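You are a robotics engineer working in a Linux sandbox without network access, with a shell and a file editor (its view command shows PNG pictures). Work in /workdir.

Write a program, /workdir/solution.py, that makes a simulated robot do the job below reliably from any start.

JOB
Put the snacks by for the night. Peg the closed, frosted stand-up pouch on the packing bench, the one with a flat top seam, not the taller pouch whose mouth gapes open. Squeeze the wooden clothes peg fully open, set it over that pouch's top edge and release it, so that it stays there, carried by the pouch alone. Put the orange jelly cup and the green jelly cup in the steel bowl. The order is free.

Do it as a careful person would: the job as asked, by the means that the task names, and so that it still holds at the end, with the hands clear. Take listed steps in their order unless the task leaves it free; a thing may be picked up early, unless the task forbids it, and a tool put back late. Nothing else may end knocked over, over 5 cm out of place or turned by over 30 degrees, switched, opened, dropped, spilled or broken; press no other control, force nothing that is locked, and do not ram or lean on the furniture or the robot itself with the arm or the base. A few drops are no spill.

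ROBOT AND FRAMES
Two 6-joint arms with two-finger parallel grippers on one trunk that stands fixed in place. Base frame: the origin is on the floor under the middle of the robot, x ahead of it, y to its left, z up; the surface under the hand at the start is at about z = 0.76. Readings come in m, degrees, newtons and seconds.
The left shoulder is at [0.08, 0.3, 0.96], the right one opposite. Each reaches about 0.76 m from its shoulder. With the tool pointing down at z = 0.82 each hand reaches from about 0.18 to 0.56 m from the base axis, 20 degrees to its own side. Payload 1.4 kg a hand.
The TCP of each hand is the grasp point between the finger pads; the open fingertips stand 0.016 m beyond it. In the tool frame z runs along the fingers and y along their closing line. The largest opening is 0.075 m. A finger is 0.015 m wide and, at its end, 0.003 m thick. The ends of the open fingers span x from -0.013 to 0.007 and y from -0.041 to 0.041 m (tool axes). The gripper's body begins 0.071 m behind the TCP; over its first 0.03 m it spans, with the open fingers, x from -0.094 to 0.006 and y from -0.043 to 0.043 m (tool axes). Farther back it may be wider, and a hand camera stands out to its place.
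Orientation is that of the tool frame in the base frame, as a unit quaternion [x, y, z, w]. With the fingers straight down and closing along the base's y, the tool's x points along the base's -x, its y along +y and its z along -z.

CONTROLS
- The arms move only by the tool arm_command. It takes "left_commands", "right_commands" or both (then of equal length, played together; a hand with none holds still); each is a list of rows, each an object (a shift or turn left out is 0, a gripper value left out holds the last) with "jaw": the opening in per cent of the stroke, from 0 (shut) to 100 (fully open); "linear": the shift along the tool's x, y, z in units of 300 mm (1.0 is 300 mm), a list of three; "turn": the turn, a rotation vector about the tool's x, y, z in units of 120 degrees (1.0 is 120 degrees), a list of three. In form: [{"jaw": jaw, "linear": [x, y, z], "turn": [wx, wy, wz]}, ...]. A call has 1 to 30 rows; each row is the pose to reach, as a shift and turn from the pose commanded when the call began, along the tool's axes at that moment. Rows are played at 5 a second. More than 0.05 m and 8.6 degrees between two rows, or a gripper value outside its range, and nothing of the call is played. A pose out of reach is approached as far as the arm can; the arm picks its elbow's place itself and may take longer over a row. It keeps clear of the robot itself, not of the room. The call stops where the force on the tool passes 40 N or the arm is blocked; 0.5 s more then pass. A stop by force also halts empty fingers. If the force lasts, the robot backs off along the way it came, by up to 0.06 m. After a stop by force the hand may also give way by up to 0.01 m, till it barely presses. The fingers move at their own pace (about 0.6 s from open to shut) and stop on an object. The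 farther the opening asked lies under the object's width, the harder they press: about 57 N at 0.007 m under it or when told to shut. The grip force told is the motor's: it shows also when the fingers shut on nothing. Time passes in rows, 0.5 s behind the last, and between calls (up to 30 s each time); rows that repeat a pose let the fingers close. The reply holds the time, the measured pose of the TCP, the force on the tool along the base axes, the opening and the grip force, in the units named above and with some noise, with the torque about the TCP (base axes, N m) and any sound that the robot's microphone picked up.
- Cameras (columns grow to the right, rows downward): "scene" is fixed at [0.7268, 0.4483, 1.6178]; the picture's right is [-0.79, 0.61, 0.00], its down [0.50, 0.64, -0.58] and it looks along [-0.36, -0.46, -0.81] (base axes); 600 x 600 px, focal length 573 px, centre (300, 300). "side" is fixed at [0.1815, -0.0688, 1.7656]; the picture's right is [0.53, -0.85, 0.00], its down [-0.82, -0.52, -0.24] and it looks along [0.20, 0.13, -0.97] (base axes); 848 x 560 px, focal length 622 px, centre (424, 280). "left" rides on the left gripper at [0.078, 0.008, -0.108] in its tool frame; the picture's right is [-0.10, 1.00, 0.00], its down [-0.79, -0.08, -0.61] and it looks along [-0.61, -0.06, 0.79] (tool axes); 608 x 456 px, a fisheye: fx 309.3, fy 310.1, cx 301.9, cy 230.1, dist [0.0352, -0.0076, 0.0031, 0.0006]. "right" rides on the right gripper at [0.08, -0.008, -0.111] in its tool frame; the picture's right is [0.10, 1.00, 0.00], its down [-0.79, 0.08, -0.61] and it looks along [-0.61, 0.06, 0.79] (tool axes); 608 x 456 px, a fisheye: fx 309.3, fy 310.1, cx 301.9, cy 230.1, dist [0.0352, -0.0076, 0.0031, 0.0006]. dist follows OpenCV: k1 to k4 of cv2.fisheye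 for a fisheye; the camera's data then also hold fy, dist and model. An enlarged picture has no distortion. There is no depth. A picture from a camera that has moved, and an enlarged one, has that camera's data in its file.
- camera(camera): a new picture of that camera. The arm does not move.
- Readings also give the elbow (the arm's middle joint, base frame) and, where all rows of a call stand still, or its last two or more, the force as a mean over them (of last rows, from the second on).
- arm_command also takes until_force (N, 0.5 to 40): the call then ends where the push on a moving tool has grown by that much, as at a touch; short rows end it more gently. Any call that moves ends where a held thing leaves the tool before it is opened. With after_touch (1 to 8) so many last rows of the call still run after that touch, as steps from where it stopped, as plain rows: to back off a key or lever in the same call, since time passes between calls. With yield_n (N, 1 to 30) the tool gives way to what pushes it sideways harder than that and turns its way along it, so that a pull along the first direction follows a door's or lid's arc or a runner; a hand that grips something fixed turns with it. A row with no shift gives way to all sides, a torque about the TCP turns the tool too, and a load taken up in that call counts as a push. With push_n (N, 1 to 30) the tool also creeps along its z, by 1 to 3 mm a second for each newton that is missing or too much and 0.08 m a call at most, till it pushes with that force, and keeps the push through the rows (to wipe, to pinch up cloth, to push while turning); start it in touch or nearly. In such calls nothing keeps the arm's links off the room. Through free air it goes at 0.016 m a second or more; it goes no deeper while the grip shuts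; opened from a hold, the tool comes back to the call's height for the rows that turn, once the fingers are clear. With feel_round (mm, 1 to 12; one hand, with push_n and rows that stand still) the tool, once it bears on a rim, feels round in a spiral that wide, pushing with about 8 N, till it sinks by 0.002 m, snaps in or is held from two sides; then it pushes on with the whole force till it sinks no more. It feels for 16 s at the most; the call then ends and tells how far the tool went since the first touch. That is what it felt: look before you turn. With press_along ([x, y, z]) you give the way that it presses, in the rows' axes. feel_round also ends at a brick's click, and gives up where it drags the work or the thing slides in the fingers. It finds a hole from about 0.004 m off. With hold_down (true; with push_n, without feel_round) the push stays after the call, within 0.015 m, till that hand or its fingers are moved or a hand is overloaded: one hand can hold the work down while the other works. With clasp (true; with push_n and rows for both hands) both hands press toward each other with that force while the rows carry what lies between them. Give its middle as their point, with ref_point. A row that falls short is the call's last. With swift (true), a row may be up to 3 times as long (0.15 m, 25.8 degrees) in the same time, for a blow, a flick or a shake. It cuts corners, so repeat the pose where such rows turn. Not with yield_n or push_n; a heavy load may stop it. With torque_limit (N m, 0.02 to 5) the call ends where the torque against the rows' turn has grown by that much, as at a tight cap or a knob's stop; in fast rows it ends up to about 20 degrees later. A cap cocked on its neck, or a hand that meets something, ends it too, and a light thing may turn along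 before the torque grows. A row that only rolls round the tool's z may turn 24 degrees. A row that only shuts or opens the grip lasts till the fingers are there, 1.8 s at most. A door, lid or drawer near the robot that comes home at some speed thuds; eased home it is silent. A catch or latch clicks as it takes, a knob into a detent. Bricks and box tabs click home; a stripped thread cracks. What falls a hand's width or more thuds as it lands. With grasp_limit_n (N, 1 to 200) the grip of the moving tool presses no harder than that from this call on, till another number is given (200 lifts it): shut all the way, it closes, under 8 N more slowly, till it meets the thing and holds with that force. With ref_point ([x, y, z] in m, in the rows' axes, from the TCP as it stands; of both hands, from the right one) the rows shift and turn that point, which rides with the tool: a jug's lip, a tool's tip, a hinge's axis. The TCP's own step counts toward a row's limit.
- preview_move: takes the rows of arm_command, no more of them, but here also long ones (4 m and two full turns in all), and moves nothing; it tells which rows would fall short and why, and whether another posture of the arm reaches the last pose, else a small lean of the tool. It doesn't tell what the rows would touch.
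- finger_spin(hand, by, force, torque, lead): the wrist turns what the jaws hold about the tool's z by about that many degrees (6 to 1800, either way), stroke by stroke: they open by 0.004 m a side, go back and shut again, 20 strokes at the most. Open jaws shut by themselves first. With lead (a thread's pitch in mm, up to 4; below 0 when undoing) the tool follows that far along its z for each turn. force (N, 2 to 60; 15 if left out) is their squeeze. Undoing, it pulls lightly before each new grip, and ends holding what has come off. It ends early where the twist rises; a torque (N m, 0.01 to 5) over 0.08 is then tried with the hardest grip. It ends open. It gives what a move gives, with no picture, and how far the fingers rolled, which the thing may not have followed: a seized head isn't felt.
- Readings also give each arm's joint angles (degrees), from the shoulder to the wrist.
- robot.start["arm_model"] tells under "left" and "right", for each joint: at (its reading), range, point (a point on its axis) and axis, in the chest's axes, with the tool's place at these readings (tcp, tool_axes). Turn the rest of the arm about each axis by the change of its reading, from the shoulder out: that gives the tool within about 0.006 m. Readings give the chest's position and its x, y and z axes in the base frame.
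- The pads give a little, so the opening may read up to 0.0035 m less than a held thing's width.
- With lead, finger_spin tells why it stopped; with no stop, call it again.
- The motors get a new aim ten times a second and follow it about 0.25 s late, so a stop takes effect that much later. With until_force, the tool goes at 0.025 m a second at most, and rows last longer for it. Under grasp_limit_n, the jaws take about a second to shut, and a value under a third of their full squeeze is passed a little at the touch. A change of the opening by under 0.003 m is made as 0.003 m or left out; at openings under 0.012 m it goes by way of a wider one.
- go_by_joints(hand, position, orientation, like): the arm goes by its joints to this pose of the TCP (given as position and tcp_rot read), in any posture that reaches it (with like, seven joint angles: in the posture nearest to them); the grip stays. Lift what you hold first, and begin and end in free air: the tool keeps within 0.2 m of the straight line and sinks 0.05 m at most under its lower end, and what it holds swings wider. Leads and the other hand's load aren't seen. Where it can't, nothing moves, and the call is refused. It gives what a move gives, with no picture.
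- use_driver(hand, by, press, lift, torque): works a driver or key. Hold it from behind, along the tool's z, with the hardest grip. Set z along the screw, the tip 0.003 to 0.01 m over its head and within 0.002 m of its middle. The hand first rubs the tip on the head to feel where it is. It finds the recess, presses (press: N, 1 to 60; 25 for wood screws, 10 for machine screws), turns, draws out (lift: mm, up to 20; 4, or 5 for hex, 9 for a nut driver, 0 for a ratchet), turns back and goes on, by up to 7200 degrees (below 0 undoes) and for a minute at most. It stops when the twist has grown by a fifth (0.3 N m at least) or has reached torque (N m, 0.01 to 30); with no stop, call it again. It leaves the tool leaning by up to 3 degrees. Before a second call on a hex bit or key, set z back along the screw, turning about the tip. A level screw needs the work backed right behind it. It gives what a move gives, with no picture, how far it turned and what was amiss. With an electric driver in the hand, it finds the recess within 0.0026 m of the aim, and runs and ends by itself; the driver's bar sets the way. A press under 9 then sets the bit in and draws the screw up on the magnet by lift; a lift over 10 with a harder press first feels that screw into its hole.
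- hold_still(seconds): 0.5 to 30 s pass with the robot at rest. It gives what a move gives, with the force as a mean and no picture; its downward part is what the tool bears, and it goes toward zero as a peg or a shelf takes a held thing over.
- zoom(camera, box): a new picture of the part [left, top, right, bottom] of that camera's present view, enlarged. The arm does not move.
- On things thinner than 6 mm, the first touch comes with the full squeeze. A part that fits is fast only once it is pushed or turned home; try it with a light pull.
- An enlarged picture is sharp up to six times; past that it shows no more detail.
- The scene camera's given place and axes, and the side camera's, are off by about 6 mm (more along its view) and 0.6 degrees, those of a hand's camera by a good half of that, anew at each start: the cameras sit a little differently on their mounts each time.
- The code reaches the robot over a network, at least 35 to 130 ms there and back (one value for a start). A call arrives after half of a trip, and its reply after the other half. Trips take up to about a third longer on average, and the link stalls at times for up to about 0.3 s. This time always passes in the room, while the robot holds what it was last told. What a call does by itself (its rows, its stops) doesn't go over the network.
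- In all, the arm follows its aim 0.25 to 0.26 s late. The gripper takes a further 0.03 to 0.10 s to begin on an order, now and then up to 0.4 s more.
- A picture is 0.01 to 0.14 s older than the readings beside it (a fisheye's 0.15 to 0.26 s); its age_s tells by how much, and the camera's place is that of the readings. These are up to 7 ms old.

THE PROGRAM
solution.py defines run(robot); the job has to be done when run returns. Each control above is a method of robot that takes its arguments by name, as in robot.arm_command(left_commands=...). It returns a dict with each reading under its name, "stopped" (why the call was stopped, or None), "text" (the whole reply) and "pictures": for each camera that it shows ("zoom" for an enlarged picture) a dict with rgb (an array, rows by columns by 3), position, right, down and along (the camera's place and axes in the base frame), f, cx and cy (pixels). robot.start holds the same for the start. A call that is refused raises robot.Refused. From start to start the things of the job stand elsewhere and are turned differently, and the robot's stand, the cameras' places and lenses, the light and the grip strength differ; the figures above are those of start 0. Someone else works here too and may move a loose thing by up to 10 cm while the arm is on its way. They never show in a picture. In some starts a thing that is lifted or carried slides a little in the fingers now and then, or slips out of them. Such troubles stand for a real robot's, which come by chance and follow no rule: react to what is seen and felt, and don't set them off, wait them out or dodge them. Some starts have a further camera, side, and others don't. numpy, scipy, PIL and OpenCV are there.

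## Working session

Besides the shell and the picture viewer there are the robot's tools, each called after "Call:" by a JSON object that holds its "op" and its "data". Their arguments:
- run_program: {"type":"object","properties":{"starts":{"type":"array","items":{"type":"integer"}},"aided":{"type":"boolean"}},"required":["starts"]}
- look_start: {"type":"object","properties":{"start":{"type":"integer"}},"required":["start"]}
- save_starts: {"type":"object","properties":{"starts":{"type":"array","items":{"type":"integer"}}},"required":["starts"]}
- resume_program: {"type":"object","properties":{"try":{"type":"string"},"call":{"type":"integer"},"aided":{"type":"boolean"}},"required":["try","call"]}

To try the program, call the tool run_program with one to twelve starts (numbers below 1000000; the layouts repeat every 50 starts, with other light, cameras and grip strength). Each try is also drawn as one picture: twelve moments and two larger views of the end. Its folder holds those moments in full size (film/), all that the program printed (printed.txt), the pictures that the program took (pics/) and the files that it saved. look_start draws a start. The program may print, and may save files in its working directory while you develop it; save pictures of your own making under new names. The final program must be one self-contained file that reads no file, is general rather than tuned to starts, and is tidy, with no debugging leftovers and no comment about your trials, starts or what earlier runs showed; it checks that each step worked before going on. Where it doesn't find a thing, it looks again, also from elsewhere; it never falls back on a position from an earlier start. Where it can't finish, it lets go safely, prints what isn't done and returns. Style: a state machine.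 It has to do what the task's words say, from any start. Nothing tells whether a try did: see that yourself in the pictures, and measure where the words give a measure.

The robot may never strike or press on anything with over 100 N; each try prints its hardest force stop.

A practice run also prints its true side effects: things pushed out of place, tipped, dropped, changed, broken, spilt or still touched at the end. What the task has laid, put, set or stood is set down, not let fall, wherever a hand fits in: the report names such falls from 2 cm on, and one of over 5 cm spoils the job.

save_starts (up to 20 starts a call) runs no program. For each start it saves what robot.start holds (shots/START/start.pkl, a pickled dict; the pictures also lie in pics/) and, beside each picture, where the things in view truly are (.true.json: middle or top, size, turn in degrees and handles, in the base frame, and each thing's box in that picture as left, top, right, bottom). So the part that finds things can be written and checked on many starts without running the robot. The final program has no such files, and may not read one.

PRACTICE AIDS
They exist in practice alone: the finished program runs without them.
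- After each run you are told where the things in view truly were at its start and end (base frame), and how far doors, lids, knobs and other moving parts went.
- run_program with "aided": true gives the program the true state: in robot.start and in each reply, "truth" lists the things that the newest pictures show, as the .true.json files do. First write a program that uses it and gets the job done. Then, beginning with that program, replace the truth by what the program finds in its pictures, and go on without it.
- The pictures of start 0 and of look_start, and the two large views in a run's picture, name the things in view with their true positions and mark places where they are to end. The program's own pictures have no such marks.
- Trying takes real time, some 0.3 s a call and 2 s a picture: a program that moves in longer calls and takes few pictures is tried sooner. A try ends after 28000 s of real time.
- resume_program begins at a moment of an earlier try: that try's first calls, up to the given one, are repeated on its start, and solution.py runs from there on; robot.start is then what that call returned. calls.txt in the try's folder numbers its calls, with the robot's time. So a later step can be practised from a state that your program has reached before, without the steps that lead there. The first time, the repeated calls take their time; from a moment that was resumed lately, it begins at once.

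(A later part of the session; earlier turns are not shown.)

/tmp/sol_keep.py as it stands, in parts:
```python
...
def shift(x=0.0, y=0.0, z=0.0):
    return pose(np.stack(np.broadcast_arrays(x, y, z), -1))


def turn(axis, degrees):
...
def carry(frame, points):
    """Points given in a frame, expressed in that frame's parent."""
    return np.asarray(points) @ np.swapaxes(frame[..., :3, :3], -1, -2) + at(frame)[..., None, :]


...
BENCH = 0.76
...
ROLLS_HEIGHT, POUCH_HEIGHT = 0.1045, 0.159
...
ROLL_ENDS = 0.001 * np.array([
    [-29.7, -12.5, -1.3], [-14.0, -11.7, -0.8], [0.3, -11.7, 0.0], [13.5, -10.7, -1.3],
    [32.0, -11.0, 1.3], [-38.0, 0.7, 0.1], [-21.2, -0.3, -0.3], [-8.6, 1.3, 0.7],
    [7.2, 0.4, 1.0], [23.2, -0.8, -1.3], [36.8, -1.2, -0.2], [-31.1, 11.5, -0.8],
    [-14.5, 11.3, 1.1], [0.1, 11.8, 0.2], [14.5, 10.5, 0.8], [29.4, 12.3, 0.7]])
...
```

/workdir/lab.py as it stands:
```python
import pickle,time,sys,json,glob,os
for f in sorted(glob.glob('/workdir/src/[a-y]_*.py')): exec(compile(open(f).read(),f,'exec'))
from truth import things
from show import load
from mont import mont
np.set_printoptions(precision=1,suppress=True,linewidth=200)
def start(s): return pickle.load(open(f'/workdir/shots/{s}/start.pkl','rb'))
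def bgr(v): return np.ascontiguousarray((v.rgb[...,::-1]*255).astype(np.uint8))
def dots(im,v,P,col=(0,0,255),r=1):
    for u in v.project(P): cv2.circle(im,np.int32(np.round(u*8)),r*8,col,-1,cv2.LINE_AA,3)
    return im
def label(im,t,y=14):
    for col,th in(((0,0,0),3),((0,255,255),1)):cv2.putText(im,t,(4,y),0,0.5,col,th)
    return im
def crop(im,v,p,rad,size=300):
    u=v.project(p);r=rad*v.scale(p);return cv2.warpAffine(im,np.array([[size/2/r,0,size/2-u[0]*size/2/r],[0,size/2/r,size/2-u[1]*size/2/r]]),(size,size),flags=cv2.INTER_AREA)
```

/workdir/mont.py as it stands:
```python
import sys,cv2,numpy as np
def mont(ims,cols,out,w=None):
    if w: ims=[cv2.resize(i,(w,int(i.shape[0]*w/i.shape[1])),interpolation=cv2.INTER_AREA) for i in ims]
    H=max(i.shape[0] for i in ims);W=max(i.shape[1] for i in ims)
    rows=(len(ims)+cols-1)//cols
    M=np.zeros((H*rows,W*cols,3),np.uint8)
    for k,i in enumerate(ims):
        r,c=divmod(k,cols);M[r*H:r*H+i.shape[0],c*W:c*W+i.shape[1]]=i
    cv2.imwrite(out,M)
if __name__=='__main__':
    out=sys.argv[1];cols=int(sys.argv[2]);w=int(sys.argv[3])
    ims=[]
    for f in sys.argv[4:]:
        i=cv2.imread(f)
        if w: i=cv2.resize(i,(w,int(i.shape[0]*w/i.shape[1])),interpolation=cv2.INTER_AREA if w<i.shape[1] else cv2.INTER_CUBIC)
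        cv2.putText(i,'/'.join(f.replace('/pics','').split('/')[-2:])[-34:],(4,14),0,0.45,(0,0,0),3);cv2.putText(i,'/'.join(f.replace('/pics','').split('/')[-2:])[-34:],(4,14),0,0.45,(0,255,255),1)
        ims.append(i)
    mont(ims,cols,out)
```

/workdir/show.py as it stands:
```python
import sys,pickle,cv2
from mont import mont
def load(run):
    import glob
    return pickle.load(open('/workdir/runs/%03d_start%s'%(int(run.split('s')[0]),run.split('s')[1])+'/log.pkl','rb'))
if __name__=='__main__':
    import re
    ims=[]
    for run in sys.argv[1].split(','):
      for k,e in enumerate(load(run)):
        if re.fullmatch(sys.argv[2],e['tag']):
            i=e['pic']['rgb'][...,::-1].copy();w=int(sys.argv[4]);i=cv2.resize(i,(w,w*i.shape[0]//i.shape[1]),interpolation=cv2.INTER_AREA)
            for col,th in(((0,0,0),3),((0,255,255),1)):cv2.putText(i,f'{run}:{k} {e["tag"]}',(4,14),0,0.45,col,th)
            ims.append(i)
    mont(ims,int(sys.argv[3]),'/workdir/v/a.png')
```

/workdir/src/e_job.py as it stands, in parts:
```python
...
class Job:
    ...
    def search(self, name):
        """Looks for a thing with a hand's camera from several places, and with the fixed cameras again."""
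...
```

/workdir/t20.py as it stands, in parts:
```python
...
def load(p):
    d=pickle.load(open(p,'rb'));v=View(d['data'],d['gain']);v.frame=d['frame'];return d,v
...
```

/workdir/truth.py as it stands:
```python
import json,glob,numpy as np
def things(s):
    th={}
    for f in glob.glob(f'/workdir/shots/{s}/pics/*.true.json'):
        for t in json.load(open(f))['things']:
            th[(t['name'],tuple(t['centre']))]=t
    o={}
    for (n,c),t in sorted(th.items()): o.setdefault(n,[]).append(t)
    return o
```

```bash
cd /workdir; sed -n 330,610p src/e_job.py; cat src/z_debug.py; cat build.sh
```

```text
        self.given_up.append(self.task)
        return self.next_task()

    # ---------------------------------------------------------- choosing

    def bowl_arm(self):
        return min(self.arms.values(), key=lambda arm: apart(arm.frames(HOME)[0], self.places['bowl']))

    def choose_taker(self):
        """Picks the arm that will set the peg."""
        options = [(self.plan.onto_pouch(arm, TAIL_GRIP)[0] + (arm is self.taker), arm) for arm in self.arms.values()]
        self.taker = need(max(options, key=first), 'the top of the pouch is out of reach')

    def direct_grasp(self, place):
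        """The arm that can take the thing straight on to its goal, with its grasp's merit and pose."""
        if self.task in CUPS:
            return self.bowl_arm(), *self.plan.grasp(self.bowl_arm(), self.task, place)
        found = self.plan.grasp(self.taker, 'peg', place, by_tails=True) if on_its_side(place) else (-np.inf, None)
        return self.taker, *found

    def relay_pose(self, arm, grip):
        """The merit and the tool's pose of setting the thing down for the hand that takes it on."""
        return self.plan.onto_bench(arm, self.task, grip, lambda place: self.direct_grasp(place)[1])

    def choose_grasp(self):
        """The arm and the tool's pose for taking the thing, by way of a relay if that is much easier."""
        name, place = self.task, self.places[self.task]
        arm, merit, tool = self.direct_grasp(place)
        options = [(merit + 2 + self.steps / 10, (arm, tool))]
        for arm, facing in itertools.product(self.arms.values(), (0, 180) if name == 'peg' else [0]):
            merit, tool = self.plan.grasp(arm, name, place, facing=facing)
            if name == 'peg' and merit - 2 > options[0][0]:
                merit += max(self.relay_pose(arm, between_pads(inverse(tool) @ place))[0], -30)
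            elif name == 'peg':
                continue
            options.append((merit, (arm, tool)))
        return max(options, key=first)[1]

    # ---------------------------------------------------------- finding things

    def calibrate(self, arm):
        """Corrects the place of the hand's camera by where it shows the fingertips."""
        for _ in range(4):
            view = self.link.look(arm.name, at(arm.tool @ shift(0.006, 0, 0.016)), 0.058)
            tips = find_fingertips(view, arm.tool, arm.width)
            if tips is not None:
                true, rays = tips[0], tips[1] - at(view.frame)
                rays /= norm(rays, axis=1, keepdims=True)
                across = np.eye(3) - rays[:, :, None] * rays[:, None, :]
                camera = np.linalg.solve(across.sum(0), np.einsum('kij,kj->i', across, true))
                if norm(across[0] @ (true[0] - camera)) < 0.0008 and norm(camera - at(view.frame)) < 0.016:
                    self.link.offsets[arm.name] += (camera - at(view.frame)) @ arm.tool[:3, :3]
                    return
            arm.line(shift(-0.01, 0, 0.035) @ arm.tool)

    def locate(self, name, camera, view, around=(0.5, 0.0), half=0.42):
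        """A thing's pose as one camera sees it, or None."""
        tilt, height = (3, 0.012) if camera in self.arms else (0.6, 0.002)
        doubt = (0.01, 0.01, height, tilt, tilt, 5)
        if name in CUPS:
            inside = cup_in_bowl(view, name, self.places['bowl']) if 'bowl' in self.places else None
            if inside is not None:
                return inside
            fits = (fit_any_cup(self.link.look(camera, at(guess), 0.05), name, guess, doubt)
                    for guess in rough_cups(view, name, around, half)[:3])
        elif name == 'peg':
            fits = (fit_lying_peg(self.link.look(camera, at(guess), 0.06), guess, doubt)
                    for guess in rough_pegs(view, around, half))
        elif name == 'bowl':
            fits = (fit_bowl(view, guess, doubt) for guess in rough_bowls(view, around, half))
        else:
            guesses = sorted(rough_pouches(view, around, half), key=lambda guess: norm(at(guess)[:2] - around[:2]))
            closes = ((self.link.look(camera, at(guess), 0.1), guess) for guess in guesses[:3])
            fits = (fit_pouch(close, match_pouch(close, guess, 0.045, range(0, 360, 3)), doubt)
                    for close, guess in closes)
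        return next((place for place, quality in fits if quality > 0.6 and not self.plan.on_sealer(view, place)), None)

    def note(self, name, place):
        self.places[name] = settle(name, place)

    def survey(self):
        """Looks anew, with the fixed cameras, for all that stands on the bench; what is hidden keeps its place."""
        self.nudge(-self.nudged)
        wanted = [name for name in ('bowl', 'pouch', *TASKS) if name not in self.loads()]
        for camera in self.link.fixed:
            if wanted:
                view = self.link.look(camera)
                self.plan.map_bench(view)
            for name in list(wanted):
                area = (at(self.places[name]), 0.18) if name in self.places else ()
                place = self.locate(name, camera, view, *area)
                if place is not None:
                    self.note(name, place)
                    wanted.remove(name)

    def search(self, name):
        """Looks for a thing with a hand's camera from several places, and with the fixed cameras again."""
        points = [np.r_[spot, BENCH] for spot in LOOKOUTS]
        if name in CUPS:
            points.insert(0, at(self.places['bowl']) - BOWL_DEPTH * UP)
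        for point in points:
            options = [(*self.plan.vantage(arm, point, lambda toward: 3 - 3 * toward[:, Z], (0.36, 0.42), ('bowl',)), arm)
                       for arm in self.arms.values() if arm.held is None]
            merit, tool, arm = max(options, key=first)
            if np.isfinite(merit):
                self.travel(arm, tool)
                self.survey()
                place = self.locate(name, arm.name, self.link.look(arm.name), point, 0.2)
                if place is not None:
                    self.note(name, place)
                self.go_home(arm)
            if name in self.places:
                return True
        return False

    def anchor(self, name, place):
        """Takes a hand camera's word for where a thing is; a small difference applies to all known places."""
        move = (at(place) - at(self.places[name])) * [1, 1, 0]
        if norm(move) < (0.03 if self.sightings else 0.06):
            self.nudge(move)
        self.note(name, place)

    def nudge(self, move):
        self.nudged = self.nudged + move
        for name in self.places:
            self.places[name] = pose(move) @ self.places[name]

    def trim_cameras(self):
        """Corrects the fixed cameras by the mean of the differences that the hands' cameras have shown."""
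        self.sightings += 1
        share = self.nudged / self.sightings
        self.nudged = self.nudged - share
        self.plan.map_frame = pose(share) @ self.plan.map_frame
        for camera in self.link.fixed:
            self.link.offsets[camera] += share

    def track(self, arm, name, reach):
        """The pose of a cup or the peg, seen from close by."""
        known = self.places[name]
        foot, rest = footprint(name, known)
        view = self.link.look(arm.name, at(known), 0.04 + reach)
        doubt = (0.008, 0.008, 0.008, 3, 3, 4)
        if name == 'peg':
            roughs, fit = rough_pegs(view, at(foot), 0.04 + reach), lambda guess: fit_lying_peg(view, guess, doubt)
        else:
            roughs, fit = rough_cups(view, name, at(foot), 0.03 + reach), lambda guess: fit_cup(view, name, guess, doubt)
        guesses = [known, *(pose([*at(rough)[:2], BENCH], foot[:3, :3]) @ rest for rough in roughs[:1])]
        place, quality = max(map(fit, guesses), key=second)
        if quality < 0.5 or apart(place, known) > reach:
            raise Setback(f'the {name} is not where it was')
        self.anchor(name, place)
        return place

    def see_load(self, arm):
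        """Measures anew how the open peg sits between the fingers, where it may have slid or swung."""
        self.feel_load(arm)
        grip = between_pads(arm.held.grip @ shift((self.pinch - arm.width) / TAILS_TAPER))
        view = self.link.look(arm.name, at(arm.tool @ grip), 0.055)
        peg, quality = fit_open_peg(view, arm.tool @ grip, (0.003, 0.002, 0.001, 1, 1.2, 4))
        if quality < 0.5:
            raise BadGrip('the peg does not sit well between the fingers')
        arm.held, self.pinch, self.wood = Held('peg', inverse(arm.tool) @ peg), arm.width, jaw_tones(view, peg)
        if norm(untwist(inverse(grip) @ arm.held.grip)[3:]) > 14:
            raise Setback('the peg has swung between the fingers')

    def see_mouth(self, arm, reach=0.0):
        """The pose of the held peg's mouth in the seam's frame; with a reach, the pouch is sought anew."""
        peg = arm.tool @ arm.held.grip
        view = self.link.look(arm.name, (at(peg) + at(self.pouch)) / 2, 0.065 + reach)
        crept, quality = fit_open_peg(view, peg, CREEP)
        peg = crept if quality > 0.6 else peg
        pouch, quality = self.pouch, 0.0
        if not reach:
            pouch, quality = fit_pouch(view, match_pouch(view, pouch, 0.008, [0]), (0.005, 0.005, 0.003, 0.2, 0.5, 1))
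        if quality < 0.3:
            pouch, quality = seek_pouch(view, self.pouch, reach + 0.01)
        if quality < 0.3:
            raise Setback('the pouch is not where it was')
        self.pouch = pouch
        self.anchor('pouch', pouch)
        return inverse(pouch @ SEAM) @ peg @ MOUTH

    # ---------------------------------------------------------- moving and holding

    def travel(self, arm, goal):
        joints = goal if goal.ndim == 1 else arm.solve(goal)[0]
        stopped = arm.follow(self.plan.route(arm, joints), 1.0 if arm.held is None else 0.7)
        if stopped:
            raise Setback(f'the {arm.name} arm stopped: {stopped}')

    def go_home(self, arm):
        if norm(arm.joints - HOME) > 4:
            self.travel(arm, HOME)

    def back_off(self, arm, *moves):
        """Makes the first of these moves (back along the fingers, up) that is within reach."""
        for back, up in moves:
            goal = shift(z=up) @ arm.tool @ shift(z=-back)
            if arm.solve(goal)[1] > 1:
                arm.line(goal, 0.3)
                return

    def free_arms(self, keep):
        """Takes both arms out of the way, the empty one first."""
        for arm in sorted(self.arms.values(), key=lambda arm: arm.held is not None):
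            if arm.held is not None and not self.bears(arm):
                arm.held = None
            if arm.held is None and arm.width < 0.02:
                arm.grip(0.044)
            if self.plan.clearance(arm, arm.joints, arm.width) < 0.015:
                passing = arm.held is None and self.loads()
                self.back_off(arm, *([(0.06, 0)] if passing else []), (0.01, 0.04), (0, 0.03), (0.04, 0))
            if arm.held is not None and arm.held.by_tails:
                arm.grip(0, SHUT_FORCE)
            if arm.held is not None and not keep:
                self.set_down(arm)
            self.go_home(arm)

    def dab(self, aside_by, drop):
        """One stroke of the peg, that much farther across the seam and lower than the last.

        Returns where its mouth is then seen, across and above the seam, and its height by the readings.
        """
        arm = self.arm
        stopped = arm.stroke(arm.held.grip @ MOUTH, (self.pouch @ SEAM)[:3, Y] * [1, 1, 0], aside_by, drop)
        if stopped:
            raise Setback(f'the {arm.name} arm stopped: {stopped}')
        mouth = self.see_mouth(arm)
        if abs(arm.width - self.pinch) > 0.00055 or abs(mouth[Y, Y] - self.seat[Y, Y]) > 0.09:
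            self.back_off(arm, (0, 0.03))
            raise Askew
        return *at(mouth)[1:], at(self.pouch @ SEAM @ mouth)[Z]

    def loads(self):
        return [arm.held.name for arm in self.arms.values() if arm.held is not None]

    def bears(self, arm):
        least, most = GRIP_WIDTH[arm.held.name]
        return least < arm.width < most

    def feel_load(self, arm):
        if not self.bears(arm):
            raise Setback(f'the {arm.held.name} is not in the {arm.name} hand')

    def squeeze_open(self, arm):
        """Squeezes the peg's tails with all force, then just enough to keep it fully open."""
        arm.grip(0, OPEN_FORCE)
        if arm.grip(0) > TAILS_OPEN:
            raise BadGrip('the peg does not open fully')
        arm.grip(0, OPEN_FORCE)
        self.feel_load(arm)

    def release(self, arm):
        arm.grip(RELEASE[arm.held.name])
        arm.held = None

    def set_down(self, arm):
        name = arm.held.name
        tool = need(self.relay_pose(arm, arm.held.grip), f'no place to set the {name} down')
        self.go_home(self.plan.other(arm))
        self.travel(arm, shift(z=0.05) @ tool)
        arm.place(shift(z=0.015) @ tool)
        arm.line(tool, 0.2)
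        for _ in range(4):
            before = at(arm.tool)[Z]
            arm.line(shift(z=-0.006) @ arm.tool, 0.2)
            if before - at(arm.tool)[Z] < 0.0025:
                break
        self.note(name, arm.tool @ arm.held.grip)
        self.release(arm)
        self.back_off(arm, (0.03, -0.012))
        self.back_off(arm, (0.01, 0.03), (0, 0.04))


def run(robot):
    Job(robot).run()


# ---- development hooks
import functools, pickle, time as _time, traceback
np.set_printoptions(precision=1, suppress=True, linewidth=200)
_S = dict(n=0, truth=None, link=None, pic=0)
def _true(name):
    key = dict(green='jelly cup', orange='jelly cup', peg='clothes peg', pouch='green wafer roll pouch', bowl='steel mixing bowl')[name]
    return [t for t in (_S['truth'] or []) if t['name'] == key]
class _Spy:
    def __init__(s, r): s.r = r; s.start = r.start; s.Refused = r.Refused
    def __getattr__(s, k):
        f = getattr(s.r, k)
        def g(**kw):
            o = f(**kw); _S['n'] += 1
            if 'truth' in o and o.get('pictures'): _S['truth'] = o['truth']
            if o.get('pictures'): _S['cam'] = kw['camera']
            if o.get('stopped'): print('   STOP', o['stopped'])
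            if 'sound' in o.get('text', '') or 'heard' in o.get('text', ''): print('   SOUND', [l for l in o['text'].split('\n') if 'sound' in l or 'heard' in l])
            return o
        return g
def _wrap_fit(fname, pieces, name):
    f = globals()[fname]
    def g(view, *a, **k):
        place, q = f(view, *a, **k)
        nm = a[0] if name is None else name
        cam = _S.get('cam'); txt = ''
        T = _true(nm)
        if T and 'yaw' in T[0]:
            t = min(T, key=lambda t: norm(np.array(t['centre']) - at(place)))
            dz = dict(green=0.011, orange=0.011, peg=-0.003, pouch=-0.0245, bowl=-0.045)[nm]
            txt = f" err {(at(place) + [0, 0, dz] - t['centre']) * 1000} yaw {(heading(place) - t['yaw'] + 180) % 360 - 180:.1f} ttilt {t['tilt']}"
        if cam in ('left', 'right'):
            txt += f" intool {at(inverse(_S['link'].arms[cam].tool) @ place) * 1000} up {place[2, :3] * 57.3}"
        _S['pic'] += 1
        print(f"  [{_S['n']}] #{_S['pic']} {cam} {nm} q={q:.2f} at {at(place) * 1000}{txt}")
        if cam not in ('left', 'right') and q > 0.8 or 'see_mouth' in [x.name for x in traceback.extract_stack()] and nm == 'peg': return place, q
        im = np.ascontiguousarray((view.rgb[..., ::-1] * 255).astype(np.uint8))
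        P = pieces(a, k)
        pts = carry(place, outline(view, P, place, 0.0015 if nm != 'bowl' else 0.008) if P else np.r_[ROLL_ENDS, grid(np.linspace(-.065, .065, 40), [0], [0.0545]).T])
        for u in view.project(pts).clip(-5000, 5000): cv2.circle(im, np.int32(np.round(u * 8)), 10, (0, 0, 255), -1, cv2.LINE_AA, 3)
        cv2.imwrite(f"fit{_S['pic']:03d}_{cam}_{nm}_{q:.2f}.jpg", im)
        if cam in ('left', 'right') or q < 0.6:
            pickle.dump(dict(f=fname, data=view.data, frame=view.frame, gain=_S['link'].gains[cam], a=a, k=k, out=(place, q), truth=T, tool=_S['link'].arms[cam].tool if cam in ('left', 'right') else None), open(f"fit{_S['pic']:03d}.pkl", 'wb'))
        return place, q
    globals()[fname] = g
_wrap_fit('fit_cup', lambda a, k: CUP, None)
_wrap_fit('fit_open_peg', lambda a, k: peg_slats(PEG_OPEN), 'peg')
_wrap_fit('fit_lying_peg', lambda a, k: peg_slats(), 'peg')
_wrap_fit('fit_bowl', lambda a, k: [circle(BOWL_RIM, count=72)], 'bowl')
_wrap_fit('fit_pouch', lambda a, k: None, 'pouch')
def _wrap(cls, name, after=None):
    f = getattr(cls, name)
    @functools.wraps(f)
    def g(s, *a, **k):
        if after is None: print(f"[{_S['n']}] t={s.link.readings['time']} {name.upper()} {s.todo} {s.arm and s.arm.name}")
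        o = f(s, *a, **k)
        if after: print(f"  [{_S['n']}] {name}", after(s, a, o))
        return o
    setattr(cls, name, g)
for _n in ('prepare', 'choose', 'inspect', 'take', 'lift', 'approach', 'relay', 'put_in_bowl', 'hand_over', 'squeeze', 'hover', 'feel_edge', 'straddle', 'ease', 'let_go', 'check_peg', 'recover', 'give_up', 'search'):
    if hasattr(Job, _n): _wrap(Job, _n)
_wrap(Arm, 'grip', lambda s, a, o: f"{s.name} {a} -> {o} F={s.link.readings[s.name + '_grasp_force']}" + (f' z={at(s.tool @ s.held.grip @ MOUTH)[Z] * 1000:.1f}' if s.held else ''))
_wrap(Arm, 'line', lambda s, a, o: f"{s.name} left {untwist(inverse(s.tool) @ a[0]) * [1000, 1000, 1000, 1, 1, 1]} F={s.link.readings[s.name + '_contact_force']} w={s.width}")
_wrap(Job, 'calibrate', lambda s, a, o: s.link.offsets[a[0].name] * 1000)
_wrap(Job, 'dab', lambda s, a, o: f'{np.array(a) * 1000} -> {np.array(o) * 1000} edge {(s.edge or 0) * 1000:.1f}')
_wrap(Job, 'choose_taker', lambda s, a, o: f'{s.taker.name}')
for _n in ('into_bowl', 'onto_bench', 'vantage'): _wrap(Planner, _n, lambda s, a, o: f'{a[0].name} {o[0]:.2f}')
def _mouth(s, a, o):
    txt = f"{at(o) * 1000} tip {o[Y, X] * 57.3:.1f} lean {o[X, X] * 57.3:.1f} skew {o[Y, Y] * 57.3:.1f} w={a[0].width}"
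    j, p = [t for t in _S['truth'] or [] if t['name'] == 'clothes peg jaw'], _true('pouch')
    if j and p and 'yaw' in p[0]:
        F = shift(*p[0]['centre']) @ turn(Z, p[0]['yaw'])
        if F[:3, X] @ s.pouch[:3, X] < 0: F = F @ turn(Z, 180)
        tv = carry(inverse(F @ shift(z=0.0255) @ SEAM), [j[0]['pivot']])[0] - [0, 0, 0.036]
        ev = at(o @ inverse(MOUTH)) - [0, 0, 0.036]
        txt += f" | pivot est {ev * 1000} true {tv * 1000} jaw {j[0]['now']} ptilt {p[0]['tilt']}"
    elif p: txt += ' SOFT' * ('yaw' not in p[0])
    return txt
_wrap(Job, 'see_mouth', _mouth)
_pc = peg_cover
def peg_cover(v, g, r):
    o = _pc(v, g, r); print('  truth', [(t.get('pivot'), t.get('now'), t.get('tilt'), t['centre']) for t in _S['truth'] or [] if 'peg' in t['name'] or 'green w' in t['name']]); print(f'  cover {o:.2f}'); cv2.imwrite(f"cover{_S['n']}.jpg", (v.rgb[..., ::-1] * 255).astype(np.uint8))
    pickle.dump(dict(data=v.data, frame=v.frame, gain=_S['link'].gains[_S['cam']], a=(g, r)), open(f"cover{_S['n']}.pkl", 'wb')); return o
_wrap(Job, 'trim_cameras', lambda s, a, o: f'{s.link.offsets[s.link.fixed[0]] * 1000}')
_fe = fork_evidence
def fork_evidence(v, p):
    o = _fe(v, p); print(f'  fork {o:.3f}'); return o
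def run(robot):
    import io, contextlib
    with open('log.txt', 'w', buffering=1) as log, contextlib.redirect_stdout(log):
        spy = _Spy(robot)
        if os.path.exists('/workdir/noside.txt') and 'side' in spy.start['pictures'] and (int(spy.start['left_position'][0] * 1e4 + .5) % 2 or 'all' in open('/workdir/noside.txt').read()):
            spy.start = dict(spy.start, pictures={k: v for k, v in spy.start['pictures'].items() if k != 'side'}); print('no side')
        job = Job(spy); _S['link'] = job.link
        if os.environ.get('X') or os.path.exists('/workdir/todo.txt'): job.todo = open('/workdir/todo.txt').read().split(); globals()['MOST_STEPS'] = 70
        try: job.run()
        except Exception: traceback.print_exc(file=log)
    L = open('log.txt').read().split('\n')
    print('\n'.join(l[:150] for l in L if l and not l.startswith(('[', '  [', '  fork', '  cover', '  truth', '   SOUND')))[-500:])
import os
#!/bin/sh
cd /workdir
if [ "$1" = final ]; then cat src/[a-y]_*.py > solution.py; else cat src/*.py > solution.py; fi
python3 -c "import ast;ast.parse(open('solution.py').read())" && wc -l solution.py
```

```bash
cd /workdir; cat t20.py | head -30; cat st.sh lg.sh; ./st.sh 094_start66 | head -60; ls runs/094_start66 | head -30
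```

```text
from lab import *
import pickle,sys
def load(p):
    d=pickle.load(open(p,'rb'));v=View(d['data'],d['gain']);v.frame=d['frame'];return d,v
if __name__=='__main__':
  ims=[]
  for p in sys.argv[1:]:
    d,v=load(p);g=d['a'][0]
    w,h=wood_masks(v,v.scale(at(g)))
    im=(v.rgb[...,::-1]*255).astype(np.uint8).copy()
    c=cv2.findContours(np.uint8(w),cv2.RETR_LIST,cv2.CHAIN_APPROX_NONE)[0];cv2.drawContours(im,c,-1,(0,255,0),1)
    for u in v.project(carry(g,outline(v,peg_slats(),g,.002))):cv2.circle(im,np.int32(u),1,(0,0,255),-1)
    ims.append(cv2.resize(im,(600,600)))
    for s in (-.12,-.06,0,.06,.12):
        o,q=fit_peg(v,pose(s*(at(g)-at(v.frame)))@g,*d['a'][1:]);print(s,round(q,2),at(o)*1000)
  cv2.imwrite('v/m.png',np.hstack(ims))
#!/bin/sh
# st.sh run: states, troubles and grips in one line each
grep -E "^\[|^[a-z]|STOP|grip .*\(0," runs/$1/log.txt | grep -vE "CHOOSE|PREPARE|LIFT|RECOVER|\(0, (3|28|14)\)|\(0,\)" | sed -E "s/ t=[0-9.]+//; s/\['.*'\]//; s/; the commanded.*//; s/ +/ /g; s/ F=.*//" | tr '\n' '|' | fold -w 4000; echo
#!/bin/sh
# lg.sh run from to [pattern to drop]
awk -v a=$2 -v b=$3 '{ if (match($0,/\[[0-9]+\]/)) n=substr($0,RSTART+1,RLENGTH-2)+0; if (n>=a && n<=b) print }' runs/$1/log.txt | grep -vE " side | scene |${4:-ZZZ}" | sed -E 's/ +/ /g; s/ttilt/tt/; s/ptilt/pt/' | cut -c1-${5:-170}
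no side|[9] INSPECT None|[18] TAKE left| [30] grip left (0, 200) -> 0.009|[31] RELAY left|[44] INSPECT left|[53] TAKE left| [63] grip left (0, 200) -> 0.0078|[68] APPROACH left|[70] HOVER left|hover: the pouch is not where it was|[81] APPROACH left|[82] HOVER left|hover: the pouch is not where it was|[98] APPROACH left|[99] HOVER left|hover: the pouch is not where it was|[110] APPROACH left|[111] HOVER left|hover: the pouch is not where it was|[131] INSPECT left|[140] TAKE left| [150] grip left (0, 200) -> 0.0078|[155] APPROACH left|[157] HOVER left|hover: the pouch is not where it was|[168] APPROACH left|[169] HOVER left|[182] FEEL_EDGE left|[201] STRADDLE left|[216] EASE left| [218] grip left (0, 6) -> 0.0099|[218] LET_GO left|[221] CHECK_PEG left|
calls.txt
cover223.jpg
cover223.pkl
film
film.png
fit001.pkl
fit001_right_bowl_1.00.jpg
fit005_scene_orange_0.72.jpg
fit006.pkl
fit006_scene_orange_0.45.jpg
fit007.pkl
fit007_scene_orange_0.41.jpg
fit008.pkl
fit008_scene_orange_0.39.jpg
fit009.pkl
fit009_scene_orange_0.38.jpg
fit010.pkl
fit010_scene_orange_0.51.jpg
fit011.pkl
fit011_scene_orange_0.51.jpg
fit012.pkl
fit012_scene_orange_0.52.jpg
fit013.pkl
fit013_scene_orange_0.38.jpg
fit014.pkl
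fit014_scene_orange_0.46.jpg
fit019_scene_orange_0.72.jpg
fit020.pkl
fit020_scene_orange_0.43.jpg
fit021.pkl
```

```bash
cd /workdir; ./lg.sh 094_start66 68 182 "line|grip" 200 | grep -E "pouch|mouth|HOVER|APPR" | head -70
```

```text
[68] t=105.7 APPROACH ['peg'] left
[70] t=115.1 HOVER ['peg'] left
 [75] #80 left pouch q=0.00 at [543.9 201.9 864.5] err [-5.1 20.9 0. ] yaw 2.2 tt 0 intool [ 88.8 -0.5 148.7] up [ 0. 0. 57.3]
 [75] #81 left pouch q=0.00 at [526.3 215.6 874.5] err [-22.7 34.6 10. ] yaw 4.2 tt 0 intool [ 89.6 -9.9 126.2] up [ 0. 0. 57.3]
 [75] #82 left pouch q=0.00 at [543.1 171.8 854.5] err [ -5.9 -9.2 -10. ] yaw 6.2 tt 0 intool [ 84.9 -14.9 176.8] up [ 0. 0. 57.3]
 [75] #83 left pouch q=0.00 at [518.6 234.3 884.5] err [-30.4 53.3 20. ] yaw 4.2 tt 0 intool [ 90.5 -8.4 103.7] up [ 0. 0. 57.3]
hover: the pouch is not where it was
[81] t=127.8 APPROACH ['peg'] left
[82] t=137.2 HOVER ['peg'] left
 [87] #99 left pouch q=0.25 at [522.5 205.3 858.9] err [-26.5 24.3 -5.6] yaw 4.7 tt 0 intool [102.1 -25.7 141.1] up [-3.8 -3.7 57.1]
 [87] #100 left pouch q=0.00 at [537.1 205.3 874.5] err [-11.9 24.3 10. ] yaw -6.0 tt 0 intool [ 84.7 -13.3 140.6] up [ 0. 0. 57.3]
 [87] #101 left pouch q=0.31 at [523.3 203.8 857.7] err [-25.7 22.8 -6.8] yaw 5.7 tt 0 intool [102.2 -25.9 143.2] up [-3.4 -3.1 57.1]
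 [87] #102 left pouch q=0.00 at [533.9 206.6 884.5] err [-15.1 25.6 20. ] yaw -8.0 tt 0 intool [ 77.3 -15.1 133.2] up [ 0. 0. 57.3]
 [87] see_mouth [-66.7 15.7 39.6] tip 3.5 lean 6.1 skew 5.0 w=0.008 | pivot est [-70.6 13.6 39.3] true [-103.4 0.7 49. ] jaw 12.0 pt 0
 [91] #105 left pouch q=0.19 at [530.8 190.4 852.2] err [-18.2 9.4 -12.3] yaw 6.1 tt 0 intool [ 82.3 -16.3 134. ] up [-2.8 2.8 57.2]
 [91] #106 left pouch q=0.19 at [526. 198.3 859.6] err [-23. 17.3 -4.9] yaw 6.3 tt 0 intool [ 81.6 -15.4 122.2] up [-2.6 -1.2 57.2]
 [91] #107 left pouch q=0.19 at [536.1 203.7 854. ] err [-12.9 22.7 -10.5] yaw 3.9 tt 0 intool [ 84.6 -4. 126.9] up [-2.4 -4.1 57.1]
 [91] #108 left pouch q=0.00 at [518.7 215.2 876.8] err [-30.3 34.2 12.3] yaw 5.7 tt 0 intool [ 77.8 -11.4 97.6] up [-3.4 -3.1 57.1]
hover: the pouch is not where it was
[98] t=158.2 APPROACH ['peg'] left
[99] t=167.4 HOVER ['peg'] left
 [104] #124 left pouch q=0.00 at [523.7 210.3 864.5] err [-25.3 29.3 0. ] yaw 8.0 tt 0 intool [ 97.2 -14.4 135.8] up [ 0. 0. 57.3]
 [104] #125 left pouch q=0.00 at [527.3 213.5 874.5] err [-21.7 32.5 10. ] yaw 4.0 tt 0 intool [ 89.1 -9.8 129.8] up [ 0. 0. 57.3]
 [104] #126 left pouch q=0.00 at [538.2 177.5 854.5] err [-10.8 -3.5 -10. ] yaw 8.0 tt 0 intool [ 88.1 -16.1 171.9] up [ 0. 0. 57.3]
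 [104] #127 left pouch q=0.00 at [521.1 228.7 884.5] err [-27.9 47.7 20. ] yaw 4.0 tt 0 intool [ 88.5 -8.5 110.6] up [ 0. 0. 57.3]
hover: the pouch is not where it was
[110] t=180.1 APPROACH ['peg'] left
[111] t=189.7 HOVER ['peg'] left
 [116] #143 left pouch q=0.00 at [534.5 191.3 864.5] err [-14.5 10.3 0. ] yaw 6.0 tt 0 intool [ 90.8 -16.7 150.4] up [ 0. 0. 57.3]
 [116] #144 left pouch q=0.00 at [533.7 221. 874.5] err [-15.3 40. 10. ] yaw -10.0 tt 0 intool [ 93.6 -4.1 121.8] up [ 0. 0. 57.3]
 [116] #145 left pouch q=0.00 at [529.6 193. 854.5] err [-19.4 12. -10. ] yaw 8.0 tt 0 intool [101.4 -20.4 151.4] up [ 0. 0. 57.3]
 [116] #146 left pouch q=0.00 at [518.3 235.5 884.5] err [-30.7 54.5 20. ] yaw 4.0 tt 0 intool [ 93.2 -11.3 99.6] up [ 0. 0. 57.3]
hover: the pouch is not where it was
[155] t=259.4 APPROACH ['peg'] left
[157] t=268.5 HOVER ['peg'] left
 [162] #186 left pouch q=0.00 at [544.2 201.1 864.5] err [-4.8 20.1 0. ] yaw 2.1 tt 0 intool [ 91.4 -3.8 149.2] up [ 0. 0. 57.3]
 [162] #187 left pouch q=0.00 at [525.9 215.5 874.5] err [-23.1 34.5 10. ] yaw 4.1 tt 0 intool [ 92.4 -13.4 125.9] up [ 0. 0. 57.3]
 [162] #188 left pouch q=0.00 at [538.4 178.1 854.5] err [-10.6 -2.9 -10. ] yaw 8.1 tt 0 intool [ 91.7 -19.5 169.6] up [ 0. 0. 57.3]
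 [162] #189 left pouch q=0.00 at [520.5 230.7 884.5] err [-28.5 49.7 20. ] yaw 4.1 tt 0 intool [ 91.1 -11.3 107. ] up [ 0. 0. 57.3]
hover: the pouch is not where it was
[168] t=281.1 APPROACH ['peg'] left
[169] t=289.9 HOVER ['peg'] left
 [174] #205 left pouch q=0.00 at [532.1 188.7 864.5] err [-16.9 7.7 0. ] yaw 0.0 tt 0 intool [ 88.9 -24.7 154. ] up [ 0. 0. 57.3]
 [174] #206 left pouch q=0.00 at [542.8 188.6 874.5] err [-6.2 7.6 10. ] yaw -8.0 tt 0 intool [ 77.4 -15.6 154. ] up [ 0. 0. 57.3]
 [174] #207 left pouch q=0.31 at [526.6 197.5 853.6] err [-22.4 16.5 -10.9] yaw 5.6 tt 0 intool [103.6 -24.6 150.6] up [-2.4 -2.9 57.2]
 [174] #208 left pouch q=0.00 at [530.9 217.2 884.5] err [-18.1 36.2 20. ] yaw -4.0 tt 0 intool [ 84.4 -9.8 122.7] up [ 0. 0. 57.3]
 [174] see_mouth [-69.6 16.2 46. ] tip 3.8 lean 0.9 skew -0.2 w=0.0078 | pivot est [-70.2 13.8 45.9] true [-97.5 1.1 50. ] jaw 12.0 pt 0
 [178] #211 left pouch q=1.00 at [545.5 183.8 847.1] err [ -3.5 2.8 -17.4] yaw 2.6 tt 0 intool [ 82.4 1.4 138. ] up [-4.6 -2.2 57.1]
 [178] see_mouth [-70.2 -5.8 19.3] tip -1.1 lean -0.8 skew 3.6 w=0.0078 | pivot est [-69.7 -5.1 19.3] true [-73.9 -5.3 20. ] jaw 12.0 pt 0
 [181] #214 left pouch q=1.00 at [548.5 180.1 850. ] err [ -0.5 -0.9 -14.5] yaw 3.2 tt 0 intool [ 84.1 -11.9 113. ] up [-3.9 -2. 57.1]
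 [181] see_mouth [-46.6 5.7 8.5] tip -0.3 lean 1.3 skew -0.5 w=0.0078 | pivot est [-47.4 5.8 8.5] true [-52.3 6.3 9. ] jaw 12.0 pt 0
```

```bash
cd /workdir; cat lab.py; cat > t48.py <<'E'
import re,glob,pickle,sys
# list the first pouch fit of each HOVER
out=[]
for lg in sorted(glob.glob('runs/0[6-9]*/log.txt')):
    d=lg[:-7]; on=False
    for l in open(lg):
        if 'HOVER' in l: on=True
        m=re.search(r'#(\d+) (left|right) pouch q=([\d.]+)',l)
        if on and m:
            out.append((d+'fit%03d.pkl'%int(m[1]),float(m[3]),l[l.find('err'):].strip()[:60])); on=False
import os
out=[o for o in out if os.path.exists(o[0])]
print(len(out)); pickle.dump(out,open('hovers.pkl','wb'))
for o in out:
    if o[1]<.7: print(o)
E
python3 t48.py
```

```text
import pickle,time,sys,json,glob,os
for f in sorted(glob.glob('/workdir/src/[a-y]_*.py')): exec(compile(open(f).read(),f,'exec'))
from truth import things
from show import load
from mont import mont
np.set_printoptions(precision=1,suppress=True,linewidth=200)
def start(s): return pickle.load(open(f'/workdir/shots/{s}/start.pkl','rb'))
def bgr(v): return np.ascontiguousarray((v.rgb[...,::-1]*255).astype(np.uint8))
def dots(im,v,P,col=(0,0,255),r=1):
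    for u in v.project(P): cv2.circle(im,np.int32(np.round(u*8)),r*8,col,-1,cv2.LINE_AA,3)
    return im
def label(im,t,y=14):
    for col,th in(((0,0,0),3),((0,255,255),1)):cv2.putText(im,t,(4,y),0,0.5,col,th)
    return im
def crop(im,v,p,rad,size=300):
    u=v.project(p);r=rad*v.scale(p);return cv2.warpAffine(im,np.array([[size/2/r,0,size/2-u[0]*size/2/r],[0,size/2/r,size/2-u[1]*size/2/r]]),(size,size),flags=cv2.INTER_AREA)
70
('runs/070_start19/fit170.pkl', 0.12, 'err [ -0.4 -14.4  -0.3] yaw -0.8 ttilt 0 intool [ 71.6   3.9')
('runs/070_start19/fit174.pkl', 0.06, 'err [-0.7 -6.6  6.6] yaw -0.0 ttilt 0 intool [ 79.8  14.3 16')
('runs/070_start19/fit255.pkl', 0.0, 'err [-29.7 -27.9   0. ] yaw -7.6 ttilt 0 intool [ 64.7 -30.9')
('runs/070_start19/fit259.pkl', 0.0, 'err [-32.1 -30.4   0. ] yaw -7.5 ttilt 0 intool [ 66.7 -29.6')
('runs/070_start19/fit263.pkl', 0.0, 'err [-31.7 -26.4   0. ] yaw -7.6 ttilt 0 intool [ 65.7 -31.6')
('runs/070_start19/fit267.pkl', 0.0, 'err [-30.7 -29.    0. ] yaw -7.6 ttilt 0 intool [ 69.2 -31.4')
('runs/070_start19/fit285.pkl', 0.0, 'err [-43.9 -95.4   0. ] yaw 8.5 ttilt 0 intool [ 86.7 -33.3 ')
('runs/070_start19/fit289.pkl', 0.0, 'err [-43.9 -95.3   0. ] yaw 6.5 ttilt 0 intool [ 84.7 -30.4 ')
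('runs/070_start2/fit098.pkl', 0.19, 'err [ 3.6  8.2 -4.3] yaw 4.0 ttilt 0 intool [ 63.8 -19.1 181')
('runs/070_start2/fit102.pkl', 0.12, 'err [-20.6  -0.9  10.3] yaw -0.1 ttilt 0 intool [ 68.1 -21.9')
('runs/070_start2/fit106.pkl', 0.12, 'err [-22.1  -1.4  11. ] yaw -0.1 ttilt 0 intool [ 66.6 -22.4')
('runs/070_start2/fit110.pkl', 0.19, 'err [-27.3  -2.3  14.8] yaw -0.2 ttilt 0 intool [ 68.  -20.4')
('runs/070_start2/fit130.pkl', 0.19, 'err [-18.9   1.1   9.1] yaw 1.2 ttilt 0 intool [ 63.  -21.  ')
('runs/070_start2/fit134.pkl', 0.19, 'err [-4.8  3.   0.5] yaw 3.7 ttilt 0 intool [ 66.8 -27.3 177')
('runs/070_start2/fit138.pkl', 0.12, 'err [-28.1  -2.5  15.4] yaw -0.3 ttilt 0 intool [ 70.3 -24. ')
('runs/070_start2/fit142.pkl', 0.12, 'err [-7.7  2.   2.4] yaw 0.1 ttilt 0 intool [ 70.4 -28.3 172')
('runs/070_start2/fit160.pkl', 0.12, 'err [-5.7 17.1  3.1] yaw 0.4 ttilt 0 intool [ 63.5 -17.7 185')
('runs/070_start2/fit164.pkl', 0.19, 'err [ 17.6  21.5 -10.8] yaw 1.0 ttilt 0 intool [ 56.4 -28.9 ')
('runs/070_start2/fit168.pkl', 0.19, 'err [-15.   13.4   8.6] yaw 0.3 ttilt 0 intool [ 60.2 -22.5 ')
('runs/070_start2/fit172.pkl', 0.19, 'err [-21.4  11.8  13.5] yaw -0.3 ttilt 0 intool [ 60.6 -22.9')
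('runs/070_start2/fit190.pkl', 0.25, 'err [-26.8  10.5   7.3] yaw 0.4 ttilt 0 intool [ 62.5 -24.2 ')
('runs/070_start2/fit194.pkl', 0.19, 'err [-11.6  10.5  -1. ] yaw 2.0 ttilt 0 intool [ 64.7 -33.  ')
('runs/071_start19/fit322.pkl', 0.12, 'err [11.6 26.6  5.7] yaw 0.5 ttilt 0 intool [ 73.8   0.2 184')
('runs/075_start6/fit092.pkl', 0.06, 'err [-17.7  14.8   1.3] yaw -1.4 ttilt 0 intool [ 93.9  -2.9')
('runs/079_start14/fit048.pkl', 0.06, 'err [  1.5 -24.8   8.1] yaw 0.2 ttilt 0 intool [ 60.1   3.6 ')
('runs/086_start14/fit054.pkl', 0.12, 'err [  0.7 -23.9   8.6] yaw 0.0 ttilt 0 intool [ 56.8   2.7 ')
('runs/086_start18/fit048.pkl', 0.12, 'err [ 3.6 21.7  2.9] yaw -2.0 ttilt 0 intool [ 69.9   1.  17')
('runs/093_start14/fit046.pkl', 0.12, 'err [  3.3 -30.5   4. ] yaw -0.2 ttilt 0 intool [ 60.9   4.1')
('runs/093_start18/fit044.pkl', 0.19, 'err [ 3.3 20.7  5.6] yaw -2.3 ttilt 0 intool [ 65.6   1.  17')
('runs/093_start64/fit056.pkl', 0.69, 'err [-6.2 -3.  12. ] yaw 0.2 ttilt 0 intool [ 67.1   6.  157')
('runs/094_start114/fit055.pkl', 0.12, 'err [  1.3 -29.2   6.6] yaw 1.3 ttilt 0 intool [ 48.4  -1.7 ')
('runs/094_start66/fit080.pkl', 0.0, 'err [-5.1 20.9  0. ] yaw 2.2 ttilt 0 intool [ 88.8  -0.5 148')
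('runs/094_start66/fit099.pkl', 0.25, 'err [-26.5  24.3  -5.6] yaw 4.7 ttilt 0 intool [102.1 -25.7 ')
('runs/094_start66/fit124.pkl', 0.0, 'err [-25.3  29.3   0. ] yaw 8.0 ttilt 0 intool [ 97.2 -14.4 ')
('runs/094_start66/fit143.pkl', 0.0, 'err [-14.5  10.3   0. ] yaw 6.0 ttilt 0 intool [ 90.8 -16.7 ')
('runs/094_start66/fit186.pkl', 0.0, 'err [-4.8 20.1  0. ] yaw 2.1 ttilt 0 intool [ 91.4  -3.8 149')
('runs/094_start66/fit205.pkl', 0.0, 'err [-16.9   7.7   0. ] yaw 0.0 ttilt 0 intool [ 88.9 -24.7 ')
```

```bash
cd /workdir; cat > t49.py <<'E'
from t20 import *
H=pickle.load(open('hovers.pkl','rb'))
def truepouch(d):
    t=d['truth'][0]; F=shift(t['centre'][0],t['centre'][1],BENCH+ROLLS_HEIGHT)@turn(Z,t['yaw'])
    return F
if __name__=='__main__':
  ims=[]
  for p in ['runs/094_start66/fit080.pkl','runs/094_start66/fit143.pkl','runs/094_start66/fit205.pkl','runs/070_start2/fit098.pkl','runs/070_start19/fit255.pkl','runs/094_start114/fit055.pkl']:
    d,v=load(p);F=truepouch(d)
    im=dots(bgr(v),v,carry(F,ROLL_ENDS),r=2); ims.append(label(cv2.resize(im,(500,500)),p[5:]))
  cv2.imwrite('v/m.png',np.vstack([np.hstack(ims[:3]),np.hstack(ims[3:])]))
E
python3 t49.py
```

```text
(no output)
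```

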